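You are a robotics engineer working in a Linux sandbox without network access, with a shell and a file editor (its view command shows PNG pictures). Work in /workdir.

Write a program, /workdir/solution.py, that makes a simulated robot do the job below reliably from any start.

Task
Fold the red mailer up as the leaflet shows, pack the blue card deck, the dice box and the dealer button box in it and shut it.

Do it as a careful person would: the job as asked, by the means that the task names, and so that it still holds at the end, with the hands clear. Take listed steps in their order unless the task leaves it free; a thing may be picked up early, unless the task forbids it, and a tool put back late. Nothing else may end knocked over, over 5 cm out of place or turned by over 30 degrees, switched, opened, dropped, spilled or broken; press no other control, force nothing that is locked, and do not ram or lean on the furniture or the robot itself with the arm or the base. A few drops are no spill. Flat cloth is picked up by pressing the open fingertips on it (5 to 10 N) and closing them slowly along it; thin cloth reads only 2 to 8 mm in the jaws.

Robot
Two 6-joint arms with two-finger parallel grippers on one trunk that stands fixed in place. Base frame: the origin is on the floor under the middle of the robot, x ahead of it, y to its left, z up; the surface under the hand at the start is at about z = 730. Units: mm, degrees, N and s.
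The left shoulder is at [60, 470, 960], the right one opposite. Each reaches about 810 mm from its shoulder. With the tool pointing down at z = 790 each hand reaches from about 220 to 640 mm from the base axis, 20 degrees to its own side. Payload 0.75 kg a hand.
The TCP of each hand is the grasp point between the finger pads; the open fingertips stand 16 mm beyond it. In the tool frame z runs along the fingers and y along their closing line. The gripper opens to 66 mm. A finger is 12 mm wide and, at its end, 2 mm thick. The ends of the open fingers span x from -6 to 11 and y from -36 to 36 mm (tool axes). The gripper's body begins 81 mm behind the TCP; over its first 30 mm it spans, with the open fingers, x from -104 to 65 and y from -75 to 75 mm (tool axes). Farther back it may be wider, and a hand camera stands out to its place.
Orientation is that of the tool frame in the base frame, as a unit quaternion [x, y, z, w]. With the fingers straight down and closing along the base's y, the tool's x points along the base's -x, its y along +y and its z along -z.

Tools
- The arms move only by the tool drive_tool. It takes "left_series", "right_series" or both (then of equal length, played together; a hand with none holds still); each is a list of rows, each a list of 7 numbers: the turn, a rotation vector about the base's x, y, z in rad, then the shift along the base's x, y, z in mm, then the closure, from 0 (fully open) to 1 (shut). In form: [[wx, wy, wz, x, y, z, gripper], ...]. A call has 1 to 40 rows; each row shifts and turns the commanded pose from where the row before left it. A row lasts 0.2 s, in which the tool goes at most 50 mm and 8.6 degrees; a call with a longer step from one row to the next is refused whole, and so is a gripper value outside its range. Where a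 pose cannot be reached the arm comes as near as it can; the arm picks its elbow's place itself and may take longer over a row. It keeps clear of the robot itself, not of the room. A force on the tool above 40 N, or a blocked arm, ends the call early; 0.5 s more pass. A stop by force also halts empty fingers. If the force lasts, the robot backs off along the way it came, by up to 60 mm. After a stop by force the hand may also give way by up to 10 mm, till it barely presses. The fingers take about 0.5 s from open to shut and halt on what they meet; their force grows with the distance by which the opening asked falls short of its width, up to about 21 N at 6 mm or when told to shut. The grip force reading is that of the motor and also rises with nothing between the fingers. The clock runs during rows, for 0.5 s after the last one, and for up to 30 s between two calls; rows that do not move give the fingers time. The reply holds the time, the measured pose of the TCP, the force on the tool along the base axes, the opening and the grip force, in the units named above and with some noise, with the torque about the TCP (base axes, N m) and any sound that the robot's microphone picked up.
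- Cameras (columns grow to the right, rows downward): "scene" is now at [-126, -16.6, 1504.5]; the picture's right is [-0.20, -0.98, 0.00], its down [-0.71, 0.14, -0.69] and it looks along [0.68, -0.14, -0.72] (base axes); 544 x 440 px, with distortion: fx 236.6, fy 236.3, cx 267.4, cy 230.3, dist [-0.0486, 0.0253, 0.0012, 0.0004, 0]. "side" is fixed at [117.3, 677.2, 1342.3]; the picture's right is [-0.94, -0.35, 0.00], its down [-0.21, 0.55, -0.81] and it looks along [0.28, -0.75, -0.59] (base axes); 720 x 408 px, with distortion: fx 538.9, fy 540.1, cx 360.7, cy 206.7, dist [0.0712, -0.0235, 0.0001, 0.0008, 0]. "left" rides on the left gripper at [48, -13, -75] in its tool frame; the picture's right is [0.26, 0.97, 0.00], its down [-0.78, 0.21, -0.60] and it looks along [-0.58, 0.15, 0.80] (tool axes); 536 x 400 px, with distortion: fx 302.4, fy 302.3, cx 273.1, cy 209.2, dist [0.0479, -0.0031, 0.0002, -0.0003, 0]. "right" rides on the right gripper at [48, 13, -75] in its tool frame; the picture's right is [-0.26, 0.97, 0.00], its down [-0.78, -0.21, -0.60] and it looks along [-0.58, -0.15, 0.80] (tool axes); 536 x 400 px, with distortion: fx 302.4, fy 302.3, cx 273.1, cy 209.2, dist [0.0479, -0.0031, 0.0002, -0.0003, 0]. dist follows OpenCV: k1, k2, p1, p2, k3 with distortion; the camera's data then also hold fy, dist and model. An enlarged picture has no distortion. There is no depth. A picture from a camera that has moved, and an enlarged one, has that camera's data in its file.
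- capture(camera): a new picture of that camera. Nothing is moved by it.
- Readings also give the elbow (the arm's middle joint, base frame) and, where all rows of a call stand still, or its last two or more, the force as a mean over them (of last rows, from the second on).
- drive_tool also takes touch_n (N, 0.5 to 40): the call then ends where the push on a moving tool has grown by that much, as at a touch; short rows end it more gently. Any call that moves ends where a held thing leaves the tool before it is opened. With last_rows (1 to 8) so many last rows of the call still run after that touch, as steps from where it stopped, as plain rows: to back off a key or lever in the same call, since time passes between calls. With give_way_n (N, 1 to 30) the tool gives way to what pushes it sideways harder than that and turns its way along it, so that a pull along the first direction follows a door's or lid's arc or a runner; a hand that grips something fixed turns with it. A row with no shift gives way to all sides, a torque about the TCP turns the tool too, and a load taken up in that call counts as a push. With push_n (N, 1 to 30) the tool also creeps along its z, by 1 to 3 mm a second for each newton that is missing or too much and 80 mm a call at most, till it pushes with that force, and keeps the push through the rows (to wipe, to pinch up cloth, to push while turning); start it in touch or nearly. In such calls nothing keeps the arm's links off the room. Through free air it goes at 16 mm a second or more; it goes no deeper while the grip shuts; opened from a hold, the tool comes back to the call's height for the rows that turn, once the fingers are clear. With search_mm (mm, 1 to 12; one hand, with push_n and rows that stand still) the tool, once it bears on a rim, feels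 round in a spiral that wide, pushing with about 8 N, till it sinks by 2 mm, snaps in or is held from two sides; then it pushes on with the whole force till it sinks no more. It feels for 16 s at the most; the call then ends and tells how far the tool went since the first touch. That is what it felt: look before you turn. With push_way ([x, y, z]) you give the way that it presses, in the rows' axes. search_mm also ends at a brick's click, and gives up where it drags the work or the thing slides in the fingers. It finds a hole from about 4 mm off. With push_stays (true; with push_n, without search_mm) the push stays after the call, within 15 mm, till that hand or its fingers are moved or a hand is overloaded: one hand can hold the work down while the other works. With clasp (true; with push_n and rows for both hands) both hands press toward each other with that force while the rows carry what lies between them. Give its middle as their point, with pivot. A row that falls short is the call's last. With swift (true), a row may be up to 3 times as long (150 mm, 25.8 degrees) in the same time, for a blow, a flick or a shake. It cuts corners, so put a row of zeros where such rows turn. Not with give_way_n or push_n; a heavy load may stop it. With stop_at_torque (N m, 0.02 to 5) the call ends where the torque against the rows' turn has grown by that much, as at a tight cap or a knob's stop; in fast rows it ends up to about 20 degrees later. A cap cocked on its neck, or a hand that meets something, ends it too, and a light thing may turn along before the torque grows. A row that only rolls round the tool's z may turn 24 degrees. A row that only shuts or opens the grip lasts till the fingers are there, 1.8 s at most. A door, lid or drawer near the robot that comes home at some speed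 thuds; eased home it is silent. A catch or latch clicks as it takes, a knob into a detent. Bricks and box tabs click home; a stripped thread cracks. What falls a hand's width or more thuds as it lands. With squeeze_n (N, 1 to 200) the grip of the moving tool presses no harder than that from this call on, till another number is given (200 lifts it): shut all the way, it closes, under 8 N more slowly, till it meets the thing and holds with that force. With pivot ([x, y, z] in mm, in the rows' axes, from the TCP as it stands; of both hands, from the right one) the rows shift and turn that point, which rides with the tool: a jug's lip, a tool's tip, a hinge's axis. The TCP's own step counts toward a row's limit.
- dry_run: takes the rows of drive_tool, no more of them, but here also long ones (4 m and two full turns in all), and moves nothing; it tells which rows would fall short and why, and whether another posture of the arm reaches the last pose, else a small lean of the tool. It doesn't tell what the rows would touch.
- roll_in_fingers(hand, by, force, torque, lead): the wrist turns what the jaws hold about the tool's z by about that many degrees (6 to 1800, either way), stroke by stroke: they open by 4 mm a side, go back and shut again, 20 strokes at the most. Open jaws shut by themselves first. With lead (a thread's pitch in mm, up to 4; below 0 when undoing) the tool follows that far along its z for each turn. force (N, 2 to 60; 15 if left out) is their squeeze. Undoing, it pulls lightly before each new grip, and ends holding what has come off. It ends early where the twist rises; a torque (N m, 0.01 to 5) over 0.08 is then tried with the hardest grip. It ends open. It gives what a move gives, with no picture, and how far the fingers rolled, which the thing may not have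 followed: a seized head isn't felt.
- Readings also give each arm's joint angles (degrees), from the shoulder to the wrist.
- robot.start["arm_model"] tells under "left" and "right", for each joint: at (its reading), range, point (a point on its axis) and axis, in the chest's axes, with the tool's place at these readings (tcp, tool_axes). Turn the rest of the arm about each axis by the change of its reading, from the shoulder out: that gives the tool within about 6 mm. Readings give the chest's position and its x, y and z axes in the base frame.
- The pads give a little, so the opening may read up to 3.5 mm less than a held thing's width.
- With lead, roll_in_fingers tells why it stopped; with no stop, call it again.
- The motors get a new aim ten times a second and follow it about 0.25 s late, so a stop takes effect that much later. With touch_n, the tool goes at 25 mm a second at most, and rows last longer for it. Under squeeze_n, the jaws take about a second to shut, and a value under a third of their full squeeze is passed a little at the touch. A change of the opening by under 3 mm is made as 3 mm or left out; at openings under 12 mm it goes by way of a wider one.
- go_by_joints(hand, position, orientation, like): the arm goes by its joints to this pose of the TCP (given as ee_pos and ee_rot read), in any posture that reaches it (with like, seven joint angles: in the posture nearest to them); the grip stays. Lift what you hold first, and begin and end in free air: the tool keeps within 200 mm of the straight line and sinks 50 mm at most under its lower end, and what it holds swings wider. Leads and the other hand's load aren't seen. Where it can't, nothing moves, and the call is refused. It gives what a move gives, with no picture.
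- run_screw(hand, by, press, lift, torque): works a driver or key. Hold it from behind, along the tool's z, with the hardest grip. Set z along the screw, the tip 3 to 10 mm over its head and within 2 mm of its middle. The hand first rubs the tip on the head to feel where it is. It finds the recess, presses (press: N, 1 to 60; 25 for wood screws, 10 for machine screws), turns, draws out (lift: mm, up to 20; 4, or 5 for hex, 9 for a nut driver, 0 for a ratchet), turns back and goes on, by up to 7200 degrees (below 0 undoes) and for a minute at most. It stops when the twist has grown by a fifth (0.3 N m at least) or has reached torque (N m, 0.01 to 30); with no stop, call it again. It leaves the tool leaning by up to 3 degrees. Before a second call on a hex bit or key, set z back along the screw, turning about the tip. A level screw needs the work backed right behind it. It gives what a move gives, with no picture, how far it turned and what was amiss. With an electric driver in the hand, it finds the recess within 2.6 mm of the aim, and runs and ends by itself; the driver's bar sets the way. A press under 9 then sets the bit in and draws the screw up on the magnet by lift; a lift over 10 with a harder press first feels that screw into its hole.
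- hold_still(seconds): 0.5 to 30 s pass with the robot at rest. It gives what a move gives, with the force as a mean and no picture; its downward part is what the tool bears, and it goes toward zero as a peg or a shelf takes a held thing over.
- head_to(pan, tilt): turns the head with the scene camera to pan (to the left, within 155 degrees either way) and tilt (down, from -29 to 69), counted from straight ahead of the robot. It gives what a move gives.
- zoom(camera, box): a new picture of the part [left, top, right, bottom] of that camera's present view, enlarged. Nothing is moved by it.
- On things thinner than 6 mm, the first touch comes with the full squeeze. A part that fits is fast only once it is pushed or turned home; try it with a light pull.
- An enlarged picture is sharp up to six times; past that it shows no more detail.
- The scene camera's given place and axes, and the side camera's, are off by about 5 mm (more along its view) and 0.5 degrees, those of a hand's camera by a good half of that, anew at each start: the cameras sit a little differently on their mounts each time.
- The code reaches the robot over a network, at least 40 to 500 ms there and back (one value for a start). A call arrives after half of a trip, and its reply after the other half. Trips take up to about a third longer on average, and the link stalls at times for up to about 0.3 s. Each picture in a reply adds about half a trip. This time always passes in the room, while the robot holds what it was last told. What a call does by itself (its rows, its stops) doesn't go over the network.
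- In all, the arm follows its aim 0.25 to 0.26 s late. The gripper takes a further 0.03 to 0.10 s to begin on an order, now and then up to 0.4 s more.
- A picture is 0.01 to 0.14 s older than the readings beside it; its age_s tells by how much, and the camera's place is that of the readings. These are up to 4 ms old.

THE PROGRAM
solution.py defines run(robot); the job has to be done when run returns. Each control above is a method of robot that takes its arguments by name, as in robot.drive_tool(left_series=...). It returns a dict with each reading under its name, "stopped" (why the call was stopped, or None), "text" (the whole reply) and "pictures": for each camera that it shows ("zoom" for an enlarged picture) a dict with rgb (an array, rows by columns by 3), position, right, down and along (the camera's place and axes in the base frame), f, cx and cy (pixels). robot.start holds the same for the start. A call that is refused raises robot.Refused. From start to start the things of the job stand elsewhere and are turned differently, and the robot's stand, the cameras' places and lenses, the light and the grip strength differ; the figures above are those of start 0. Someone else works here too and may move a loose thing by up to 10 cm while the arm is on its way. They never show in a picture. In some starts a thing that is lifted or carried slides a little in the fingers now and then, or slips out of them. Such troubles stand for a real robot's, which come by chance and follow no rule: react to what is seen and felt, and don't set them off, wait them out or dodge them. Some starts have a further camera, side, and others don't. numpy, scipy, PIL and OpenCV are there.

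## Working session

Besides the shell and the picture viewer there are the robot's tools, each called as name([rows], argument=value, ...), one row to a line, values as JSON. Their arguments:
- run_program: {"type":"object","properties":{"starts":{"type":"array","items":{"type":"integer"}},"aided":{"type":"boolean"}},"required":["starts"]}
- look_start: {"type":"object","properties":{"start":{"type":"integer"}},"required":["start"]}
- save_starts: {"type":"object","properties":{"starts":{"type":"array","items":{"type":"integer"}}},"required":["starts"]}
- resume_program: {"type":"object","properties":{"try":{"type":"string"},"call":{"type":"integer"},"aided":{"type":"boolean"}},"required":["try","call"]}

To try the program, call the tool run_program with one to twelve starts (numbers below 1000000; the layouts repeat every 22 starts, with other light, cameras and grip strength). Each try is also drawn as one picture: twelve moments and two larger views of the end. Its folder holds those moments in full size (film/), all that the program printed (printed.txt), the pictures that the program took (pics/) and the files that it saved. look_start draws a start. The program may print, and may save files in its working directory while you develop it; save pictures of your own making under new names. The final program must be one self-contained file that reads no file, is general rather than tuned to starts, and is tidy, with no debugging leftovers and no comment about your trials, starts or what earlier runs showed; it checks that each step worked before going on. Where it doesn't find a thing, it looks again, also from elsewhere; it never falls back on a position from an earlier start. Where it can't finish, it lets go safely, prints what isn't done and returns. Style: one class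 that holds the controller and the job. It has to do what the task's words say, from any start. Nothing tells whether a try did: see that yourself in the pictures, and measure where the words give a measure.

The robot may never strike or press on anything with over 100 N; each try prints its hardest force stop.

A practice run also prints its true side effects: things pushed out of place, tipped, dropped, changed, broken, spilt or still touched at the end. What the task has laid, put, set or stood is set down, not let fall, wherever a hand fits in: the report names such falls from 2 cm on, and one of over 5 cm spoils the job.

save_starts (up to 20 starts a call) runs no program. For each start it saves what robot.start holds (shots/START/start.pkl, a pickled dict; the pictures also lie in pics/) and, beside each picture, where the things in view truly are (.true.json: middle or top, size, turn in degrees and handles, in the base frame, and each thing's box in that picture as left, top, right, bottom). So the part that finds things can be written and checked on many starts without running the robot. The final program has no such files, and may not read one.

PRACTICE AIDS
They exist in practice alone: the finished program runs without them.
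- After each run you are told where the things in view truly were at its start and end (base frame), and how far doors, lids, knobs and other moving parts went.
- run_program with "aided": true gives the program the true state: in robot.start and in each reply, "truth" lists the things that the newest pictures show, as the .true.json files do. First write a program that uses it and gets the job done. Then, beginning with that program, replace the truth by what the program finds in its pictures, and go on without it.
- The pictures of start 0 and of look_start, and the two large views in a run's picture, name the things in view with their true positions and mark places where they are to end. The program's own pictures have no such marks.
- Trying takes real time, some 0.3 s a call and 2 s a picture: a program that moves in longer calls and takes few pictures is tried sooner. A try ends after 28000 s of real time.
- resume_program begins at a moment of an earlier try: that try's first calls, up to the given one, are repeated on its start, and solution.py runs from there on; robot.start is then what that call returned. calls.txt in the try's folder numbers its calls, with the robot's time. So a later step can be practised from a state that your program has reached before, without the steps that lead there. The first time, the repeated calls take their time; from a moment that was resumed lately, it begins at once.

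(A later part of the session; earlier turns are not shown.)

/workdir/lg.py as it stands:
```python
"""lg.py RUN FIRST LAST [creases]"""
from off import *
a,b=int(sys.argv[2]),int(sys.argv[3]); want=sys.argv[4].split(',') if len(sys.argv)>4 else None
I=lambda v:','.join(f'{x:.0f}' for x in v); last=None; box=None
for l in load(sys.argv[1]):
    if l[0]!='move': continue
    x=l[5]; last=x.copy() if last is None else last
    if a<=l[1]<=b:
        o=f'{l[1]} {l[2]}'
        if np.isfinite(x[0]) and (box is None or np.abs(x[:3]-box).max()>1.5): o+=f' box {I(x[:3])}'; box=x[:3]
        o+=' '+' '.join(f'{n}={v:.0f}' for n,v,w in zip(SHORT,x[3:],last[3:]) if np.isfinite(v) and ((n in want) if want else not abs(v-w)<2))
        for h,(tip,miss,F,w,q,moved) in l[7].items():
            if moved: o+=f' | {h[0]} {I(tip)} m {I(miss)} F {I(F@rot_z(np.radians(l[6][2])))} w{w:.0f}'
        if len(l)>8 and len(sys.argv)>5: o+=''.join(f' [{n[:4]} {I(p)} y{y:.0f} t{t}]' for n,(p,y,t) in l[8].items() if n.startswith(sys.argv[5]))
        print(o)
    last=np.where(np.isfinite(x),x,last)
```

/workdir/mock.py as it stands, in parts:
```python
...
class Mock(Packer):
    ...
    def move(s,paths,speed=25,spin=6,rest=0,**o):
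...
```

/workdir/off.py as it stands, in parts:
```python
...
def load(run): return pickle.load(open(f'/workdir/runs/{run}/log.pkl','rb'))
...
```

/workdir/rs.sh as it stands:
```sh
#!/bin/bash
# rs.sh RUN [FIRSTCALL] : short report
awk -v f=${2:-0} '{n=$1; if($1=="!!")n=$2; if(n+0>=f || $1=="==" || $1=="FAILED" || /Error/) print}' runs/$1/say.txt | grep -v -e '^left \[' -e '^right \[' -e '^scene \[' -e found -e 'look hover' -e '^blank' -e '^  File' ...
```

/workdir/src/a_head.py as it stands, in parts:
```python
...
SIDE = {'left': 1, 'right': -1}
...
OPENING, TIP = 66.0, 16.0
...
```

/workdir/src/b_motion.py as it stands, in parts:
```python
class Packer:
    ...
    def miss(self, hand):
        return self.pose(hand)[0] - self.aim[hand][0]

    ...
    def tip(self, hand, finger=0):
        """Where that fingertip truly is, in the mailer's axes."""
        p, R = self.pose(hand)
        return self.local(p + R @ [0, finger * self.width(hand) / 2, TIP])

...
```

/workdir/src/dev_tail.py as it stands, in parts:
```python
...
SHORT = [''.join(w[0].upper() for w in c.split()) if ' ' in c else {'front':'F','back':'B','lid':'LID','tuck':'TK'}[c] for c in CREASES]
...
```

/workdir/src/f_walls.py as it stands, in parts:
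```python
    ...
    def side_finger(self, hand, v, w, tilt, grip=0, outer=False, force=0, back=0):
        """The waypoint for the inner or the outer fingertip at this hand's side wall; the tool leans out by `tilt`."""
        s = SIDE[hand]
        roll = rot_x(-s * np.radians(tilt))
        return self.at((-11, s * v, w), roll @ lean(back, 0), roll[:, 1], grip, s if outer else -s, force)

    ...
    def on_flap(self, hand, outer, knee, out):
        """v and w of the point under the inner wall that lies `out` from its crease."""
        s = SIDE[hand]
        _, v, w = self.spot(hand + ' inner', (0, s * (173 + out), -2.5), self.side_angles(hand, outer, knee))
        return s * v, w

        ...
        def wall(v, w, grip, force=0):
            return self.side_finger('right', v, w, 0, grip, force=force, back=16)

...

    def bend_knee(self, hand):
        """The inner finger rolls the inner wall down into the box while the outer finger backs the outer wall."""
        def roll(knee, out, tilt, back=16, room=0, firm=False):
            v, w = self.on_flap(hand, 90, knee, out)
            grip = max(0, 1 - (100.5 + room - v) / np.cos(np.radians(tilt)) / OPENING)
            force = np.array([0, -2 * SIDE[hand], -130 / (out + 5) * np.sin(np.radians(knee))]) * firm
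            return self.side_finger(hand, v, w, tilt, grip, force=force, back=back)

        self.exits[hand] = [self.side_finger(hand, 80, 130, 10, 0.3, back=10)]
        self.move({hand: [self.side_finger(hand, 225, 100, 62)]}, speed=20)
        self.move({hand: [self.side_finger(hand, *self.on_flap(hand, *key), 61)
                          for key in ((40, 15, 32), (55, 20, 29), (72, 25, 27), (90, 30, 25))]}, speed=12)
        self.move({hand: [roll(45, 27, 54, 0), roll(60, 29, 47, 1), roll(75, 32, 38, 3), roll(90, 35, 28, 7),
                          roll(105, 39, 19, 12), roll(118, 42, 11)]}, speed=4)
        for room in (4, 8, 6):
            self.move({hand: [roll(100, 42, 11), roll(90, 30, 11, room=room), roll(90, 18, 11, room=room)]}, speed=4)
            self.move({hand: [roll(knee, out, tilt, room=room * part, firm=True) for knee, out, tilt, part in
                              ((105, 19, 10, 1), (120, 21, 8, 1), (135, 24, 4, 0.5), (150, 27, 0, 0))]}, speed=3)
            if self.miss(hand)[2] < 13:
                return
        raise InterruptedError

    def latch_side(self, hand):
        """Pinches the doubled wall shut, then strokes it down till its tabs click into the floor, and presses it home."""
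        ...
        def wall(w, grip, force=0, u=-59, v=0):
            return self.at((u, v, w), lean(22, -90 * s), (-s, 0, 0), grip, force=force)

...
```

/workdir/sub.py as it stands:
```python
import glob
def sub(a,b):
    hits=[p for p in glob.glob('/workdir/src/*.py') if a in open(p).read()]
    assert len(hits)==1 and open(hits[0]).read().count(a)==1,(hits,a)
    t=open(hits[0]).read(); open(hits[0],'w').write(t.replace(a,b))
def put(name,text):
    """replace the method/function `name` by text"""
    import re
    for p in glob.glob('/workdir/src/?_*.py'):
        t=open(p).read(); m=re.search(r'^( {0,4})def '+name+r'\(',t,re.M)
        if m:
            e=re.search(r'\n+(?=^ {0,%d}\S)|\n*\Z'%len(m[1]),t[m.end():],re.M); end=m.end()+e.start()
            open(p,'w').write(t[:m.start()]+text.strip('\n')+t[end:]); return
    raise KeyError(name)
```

```bash
cd /workdir && python - <<'E'
from sub import *
put('bend_knee','''
    def bend_knee(self, hand):
        """The inner finger rolls the inner wall down into the box while the outer finger backs the outer wall.

        A second push, close to the crease, bends the wall's top as well."""
        def roll(knee, out, tilt, back=16, firm=False):
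            v, w = self.on_flap(hand, 90, knee, out)
            grip = max(0, 1 - (100.5 - v) / np.cos(np.radians(tilt)) / OPENING)
            force = np.array([0, -2 * SIDE[hand], -130 / (out + 5) * np.sin(np.radians(knee))]) * firm
            return self.side_finger(hand, v, w, tilt, grip, force=force, back=back)

        self.exits[hand] = [self.side_finger(hand, 80, 130, 10, 0.3, back=10)]
        self.move({hand: [self.side_finger(hand, 225, 100, 62)]}, speed=20)
        self.move({hand: [self.side_finger(hand, *self.on_flap(hand, *key), 61)
                          for key in ((40, 15, 32), (55, 20, 29), (72, 25, 27), (90, 30, 25))]}, speed=12)
        self.move({hand: [roll(45, 27, 54, 0), roll(60, 29, 47, 1), roll(75, 32, 38, 3), roll(90, 35, 28, 7),
                          roll(105, 39, 21, 12), roll(118, 42, 16)]}, speed=4)
        self.move({hand: [roll(103, 40, 22), roll(94, 29, 29), roll(94, 18, 32)]}, speed=4)
        self.move({hand: [roll(*key, firm=True) for key in ((107, 19, 29), (121, 21, 22), (135, 24, 13), (150, 27, 3))]},
                  speed=3, spin=3)
        if self.miss(hand)[2] > 15:
            raise InterruptedError
''')
E
python mock.py 6 9 11 | grep -e == -e bend_knee | cut -c1-200; ./rs.sh 058_start12 200 | tail -42 | cut -c1-170
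```

```text
== 9 the right wall [358.   0.   0.] t 412
  bend_knee:1274 r[32,33,123,107,51,-63] r:cam-right inner=5 r:rail-right inner=2
  bend_knee:1276 r[56,29,107,-12,22,68] r:rail-right inner=-1 r:d405-right wing=3 r:q5=20
  bend_knee:1278 r[50,23,120,71,7,-14] r:q5=7 r:rail-right inner=-1
  bend_knee:1279 r[58,32,99,-19,39,73] r:q5=7 r:rail-right inner=-1
== 10 the left wall [358.   0.   0.] t 566
  bend_knee:1274 l[32,33,123,107,51,-63] l:cam-left inner=5 l:rail-left inner=2
  bend_knee:1276 l[56,29,107,-12,22,68] l:rail-left inner=-1 l:d405-left wing=3 l:q5=20
  bend_knee:1278 l[50,23,120,71,7,-14] l:q5=7 l:rail-left inner=-1
  bend_knee:1279 l[58,32,99,-19,39,73] l:q5=7 l:rail-left inner=-1
== end [358.   0.   0.] t 686
== 0 finding the mailer call 0 real 0
== 1 setting the blue card deck aside call 37 real 60
== 2 setting the dice box aside call 55 real 111
== 3 setting the dealer button box aside call 69 real 140
== 4 turning the blank call 87 real 160
== 5 the front wall call 113 real 198
== 6 the back wall call 143 real 231
== 7 turning the mailer back call 182 real 288
== 8 the ears call 192 real 300
 209 t458 fold_ears [0.91] [361.7 2.4 -0.6] err [-0.3 -1.6 -0.6] F=74 B=54 LID=-8 TK=12 LFE=85 LBE=84 LW=1 RFE=-18 RBE=-9(-3)
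 225 t508 fold_ears [0.89] [361.8 1.9 -0.6] err [-0.2 -2.1 -0.6] F=72 B=54 LID=-7 TK=12 LFE=85 LBE=84 LW=1 RFE=85 RBE=83
== 9 the right wall call 225 real 356
 226 t508 roll_side [0.89] [361.9 1.8 -0.6] err [-0.1 -2.2 -0.6] F=72 B=53 LID=-7 TK=12 LFE=85 LBE=83 LW=1 RFE=85 RBE=83
 242 t556 crease_flap [0.88] [362.8 2. -0.3] err [-0.2 -2. -0.3] F=87 B=54 LID=-8(+3) TK=12 LFE=85 LBE=81 LW=1 RFE=84 RBE=83 RT=2 RI=11
 251 t579 roll_side [0.89] [363.1 1.7 -0.3] err [-0.9 -1.3 -0.3] F=86 B=54 LID=-7(+3) TK=11 LFE=85 LBE=84 LW=1 RFE=84 RBE=82 RO=35 RT=8(+7) RI=14
 256 t593 roll_side [0.92] [359.8 2.6 0.2] err [-0.2 -2.4 0.2] F=86 B=88 LID=-5 TK=18 LFE=84 LBE=82 LW=1 RFE=85 RBE=84 RO=30 RT=6(+5) RI=16
 !! 262 latch_side 1289 ['stopped in row 6 (right hand): the force on the tool passed its limit at 40 N (the readings are from after the stop); the commanded pose is now 
 267 t624 roll_side [0.81] [366.5 49.2 -4.8] err [-0.5 -1.8 0.2] F=84 B=66 LID=-6 TK=44 LFE=84 LBE=82 LW=1 RFE=85 RBE=82 RO=47 RI=11(+6)
 280 t645 roll_side [0.92] [359. 0.6 -0.4] err [0. -1.4 -0.4] F=87 B=65 LID=-9 TK=17 LFE=85 LBE=83 LW=1 RFE=84 RBE=81 RO=46 RT=5(+4) RI=4
 294 t674 roll_side [0.95] [358.7 1. -0.4] err [-0.3 -1. -0.4] F=87 B=64 LID=-10 TK=19 LFE=85 LBE=84(+3) LW=1 RFE=77(-8) RBE=82 RO=46 RT=4(+3) RI=6
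 299 t687 roll_side [0.92] [349.8 2.8 0.1] err [-0.2 -1.2 0.1] F=86 B=91(+3) LID=-12(-6) TK=21(+4) LFE=85 LBE=81 LW=1 RFE=77(-8) RBE=82 RO=45 RT=6(+4) RI=4
 !! 305 latch_side 1289 ['stopped in row 5 (right hand): the force on the tool passed its limit at 41 N (the readings are from after the stop); the commanded pose is now 
 310 t723 roll_side [0.82] [345.6 49.3 -1. ] err [-0.4 -1.7 -0. ] F=85 B=67 LID=-6 TK=56 LFE=105(+21) LBE=82 LW=1 RFE=84 RBE=82 RO=48 RT=1 RI=7(+4)
 320 t741 roll_side [0.81] [356.9 1.9 -0.6] err [-0.1 -1.1 -0.6] F=87 B=65 LID=-9 TK=42 LFE=102(+18) LBE=83 LW=1 RFE=83 RBE=81 RO=47 RT=7(+6)
 333 t769 roll_side [0.93] [357.9 1.1 -0.4] err [-0.1 -0.9 -0.4] F=86 B=64 LID=-9 TK=19 LFE=102(+19) LBE=84(+3) LW=1 RFE=84 RBE=82 RO=46 RT=6(+5)
 340 t785 roll_side [0.89] [355.5 2.7 0.3] err [-0.5 -1.3 -0.7] F=86 B=89 LID=-6 TK=17 LFE=100(+17) LBE=82 LW=1 RFE=76(-9) RBE=82 RO=46 RT=6(+5)
 !! 346 latch_side 1289 ['stopped in row 5 (right hand): the force on the tool passed its limit at 41 N (the readings are from after the stop); the commanded pose is now 
 351 t820 roll_side [0.79] [362. 55. -4.8] err [0. -1. 0.2] F=86 B=66 LID=-5 TK=39 LFE=108(+24) LBE=82 LW=1 LO=-1 RFE=84 RBE=82 RO=48 RT=7(+6)
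 363 t840 roll_side [0.91] [359. 1.6 -0.4] err [-0. -1.4 -0.4] F=86 B=65 LID=-8 TK=15 LFE=85 LBE=83 LW=1 LO=-1 RFE=84 RBE=81 RO=46 RT=10(+8) RI=-1(-4)
 377 t869 roll_side [0.95] [359. 1.9 -0.4] err [0. -1.1 -0.4] F=86 B=65 LID=-10 TK=19 LFE=86 LBE=83(+3) LW=1 LO=-1 RFE=82(-3) RBE=82 RO=46 RT=7(+6)
 382 t882 roll_side [0.93] [353.3 1.8 0.4] err [-0.7 -2.2 -0.6] F=86 B=88 LID=-6 TK=17 LFE=84 LBE=82 LW=1 RFE=80(-5) RBE=82 RO=46 RT=6(+5) RI=1
 !! 388 latch_side 1289 ['stopped in row 5 (right hand): the force on the tool passed its limit at 41 N (the readings are from after the stop); the commanded pose is now 
 393 t918 roll_side [0.69] [346.2 47.5 -0. ] err [0.2 -1.5 -0. ] F=85 B=67 LID=-7 TK=73 LFE=104(+21) LBE=82 LW=1 RFE=84 RBE=81 RO=47 RT=5(+4) RI=2
 405 t938 roll_side [0.82] [359.9 1.1 -0.7] err [-0.1 -0.9 -0.7] F=86 B=65 LID=-9 TK=78 LFE=102(+18) LBE=83 LW=1 LO=-1 RFE=84 RBE=81 RO=46 RT=8(+7) RI=-0(-3)
 419 t967 roll_side [0.85] [360.8 0.9 -0.7] err [-0.2 -1.1 -0.7] F=87 B=64 LID=-12(-3) TK=62 LFE=102(+19) LBE=84(+3) LW=1 LO=-1 RFE=72(-13) RBE=81 RO=46 RT=10(+8) RI=-2(-
 424 t980 roll_side [0.72] [354. 2.9 -0.3] err [0. -1.1 -0.3] F=86 B=88 LID=-5 TK=58(+41) LFE=102(+18) LBE=83 LW=1 LO=-1 RFE=73(-12) RBE=81 RO=45 RT=9(+8) RI=-2(-4)
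 !! 430 latch_side 1289 ['stopped in row 6 (right hand): the force on the tool passed its limit at 40 N (the readings are from after the stop); the commanded pose is now 
 435 t1016 roll_side [0.78] [355.3 50.5 -8.4] err [0.3 -1.5 -0.4] F=86 B=64 LID=-7 TK=69 LFE=110(+26) LBE=83 LW=1 LO=-1 RFE=84 RBE=81 RO=48 RT=7(+5)
FAILED Traceback (most recent call last):
 raise RuntimeError('no attempt worked')
RuntimeError: no attempt worked
```

```bash
cd /workdir && python lg.py 058_start12 251 263 RO,RT,RI,F,B | cut -c1-200; python lg.py 058_start12 300 305 RO,RT,RI | cut -c1-200; python - <<'E'
from off import *
for k in (12,2,7,14,6,8,9,10,11,13):
    L=[l for l in load(f'058_start{k}') if l[0]=='move']; st={l[2]:l[1] for l in load(f'058_start{k}') if l[0]=='stage'}
    for h,stg,P in (('right',9,'R'),('left',10,'L')):
        if stg not in st: continue
        M=[l for l in L if l[1]>st[stg] and l[2] in('bend_knee','move')][:2]
        print(k,h,end=' ')
        for l in M:
            x=dict(zip(SHORT,l[5][3:])); tip,miss,F,w,q,_=l[7][h]
            print([round(x[P+n]) for n in 'OTI' if np.isfinite(x[P+n])],tip.round(),miss.round(),end=' | ')
        print('err',(M[0][6][:3]-M[0][5][:3]))
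E
```

```text
252 hold_lid box 364,3,0 RO=37 RT=1 RI=16 | l 136,174,96 m -1,-1,-0 F -7,2,4 w66
253 hold_lid B=55 RO=37 RT=1 RI=16 | l 137,72,98 m 1,-0,2 F -8,4,5 w66
254 hold_lid B=56 RO=37 RT=1 RI=16 | l 138,71,98 m 2,-1,1 F -5,3,4 w2
255 hold_lid box 360,5,0 B=89 RO=32 RT=1 RI=16 | l 64,74,125 m 5,2,1 F 3,0,14 w2
257 bend_knee B=89 RO=32 RT=1 RI=16 | r -10,-242,73 m 1,-1,2 F -4,-1,5 w66
258 bend_knee B=88 RO=63 RT=-1 RI=14 | r -10,-105,73 m 1,-2,3 F -4,-7,4 w66
259 bend_knee F=84 B=88 RO=90 RT=1 RI=5 | r -3,-76,60 m 8,1,10 F -2,-8,8 w47
260 bend_knee F=84 RO=84 RT=1 RI=4 | r -10,-90,74 m 1,-1,1 F 4,7,-5 w30
261 bend_knee F=84 B=89 RO=90 RT=-0 RI=2 | r -10,-85,58 m 1,3,11 F -6,-11,13 w25
262 latch_side F=84 B=89 RO=90 RT=1 RI=10 | r -9,-78,56 m 0,0,0 F -1,-3,2 w40
263 release box 366,45,-4 F=84 B=68 RO=67 RT=2 RI=6 | l 83,199,148 m 12,1,24 F 7,-2,-7 w46
300 bend_knee box 350,4,0 RO=30 RT=-2 RI=-0 | r -10,-240,68 m 1,0,-3 F 2,1,4 w66
301 bend_knee RO=61 RT=-1 RI=0 | r -8,-106,68 m 3,-3,-2 F -4,-6,4 w66
302 bend_knee RO=90 RT=2 RI=5 | r 4,-77,61 m 14,0,11 F 1,-7,12 w47
303 bend_knee RO=85 RT=0 RI=2 | r -10,-91,70 m 1,-1,-4 F 4,8,-4 w30
304 bend_knee RO=90 RT=-1 RI=-1 | r -10,-85,57 m 1,3,10 F -8,-15,20 w26
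305 latch_side box 351,6,0 RO=90 RT=1 RI=4 | r -8,-77,57 m 0,0,0 F 1,6,3 w40
12 right [32, 1, 16] [ -10. -242.   73.] [ 1. -1.  2.] | [63, -1, 14] [ -10. -105.   73.] [ 1. -2.  3.] | err [-0.2 -2.4  0.2]
2 right [36, 1, 17] [ -14. -244.   68.] [-3. -3. -3.] | [90, 5, 21] [ -14. -105.   68.] [-3. -2. -2.] | err [ 1.6 -1.8 -0.9]
2 left [36, 1, 18] [-15. 242.  72.] [-4.  1.  1.] | [89, 3, 21] [-13. 105.  71.] [-2.  2.  0.] | err [ 1.8 -1.5 -0.7]
7 right [36, 1, 13] [ -11. -239.   70.] [-0.  1. -0.] | [90, 4, 17] [ -11. -104.   71.] [-1. -1.  1.] | err [2.3 1.4 0.7]
7 left [39, 1, 15] [-12. 241.  72.] [-1.  0.  1.] | [90, 5, 19] [-11. 104.  72.] [0. 1. 1.] | err [2.  0.5 0.3]
14 right [35, 1, 15] [ -13. -239.   70.] [-2.  1. -1.] | [90, 5, 20] [ -12. -105.   69.] [-1. -2. -1.] | err [-0.6 -0.1 -0.2]
14 left [38, 1, 15] [-11. 240.  71.] [-0. -1.  0.] | [90, 3, 17] [-10. 106.  71.] [1. 3. 1.] | err [-0.7 -0.5  0. ]
6 right [37, 1, 15] [ -12. -241.   72.] [-1. -0.  1.] | [90, 5, 20] [ -12. -104.   71.] [-1. -1.  1.] | err [-1.6  3.7 -0.1]
6 left [38, 1, 16] [-13. 240.  71.] [-1. -0. -0.] | [90, 4, 19] [-11. 104.  69.] [-0.  1. -1.] | err [-2.   3.3 -0. ]
8 right [37, 1, 14] [ -12. -241.   68.] [-1. -1. -2.] | [90, 7, 20] [ -12. -105.   68.] [-1. -2. -2.] | err [-1.2  4.5  0.7]
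8 left [40, 3, 11] [ -5. 239.  74.] [ 5. -2.  3.] | [90, 9, 17] [ -3. 103.  73.] [ 7. -0.  3.] | err [-1.1  5.3  1. ]
9 right [36, 1, 15] [ -11. -242.   71.] [-0. -1.  0.] | [90, 4, 18] [ -10. -105.   70.] [ 1. -2.  0.] | err [-2.2  1.4  0.3]
9 left [38, 1, 16] [-11. 242.  71.] [-0.  2. -0.] | [90, 4, 19] [-11. 106.  71.] [-0.  3.  1.] | err [-2.1  0.8  0.4]
10 right [37, 1, 13] [ -12. -241.   70.] [-1. -0. -1.] | [90, 5, 17] [ -11. -104.   70.] [-0. -1. -1.] | err [ 1.  -2.9 -0.5]
10 left [38, 1, 16] [-11. 241.  72.] [1. 0. 1.] | [90, 5, 20] [-10. 105.  71.] [1. 2. 1.] | err [ 1.9 -3.  -0.2]
11 right [38, 1, 12] [ -11. -240.   70.] [-0.  0. -1.] | [90, 6, 16] [ -10. -104.   71.] [ 1. -1.  1.] | err [ 0.1 -4.6 -1.5]
11 left [39, 1, 15] [-11. 240.  71.] [-0. -0.  0.] | [90, 5, 19] [-11. 104.  71.] [-0.  1.  1.] | err [ 0.4 -4.2 -1.7]
13 right [37, 1, 12] [ -10. -241.   71.] [ 2. -1.  0.] | [90, 5, 17] [  -9. -105.   70.] [ 2. -2. -0.] | err [-4.9  0.9  0.4]
13 left [40, 1, 12] [ -8. 239.  71.] [ 2. -1.  0.] | [90, 7, 18] [ -8. 103.  72.] [ 2. -0.  2.] | err [-5.5  1.5  0.4]
```

```bash
cd /workdir && wc -l src/*.py
```

```text
  450 src/a_head.py
  167 src/b_motion.py
  199 src/c_see.py
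  169 src/d_job.py
   88 src/dev_tail.py
  206 src/e_fold.py
  358 src/f_walls.py
   49 src/z_end.py
 1686 total
```

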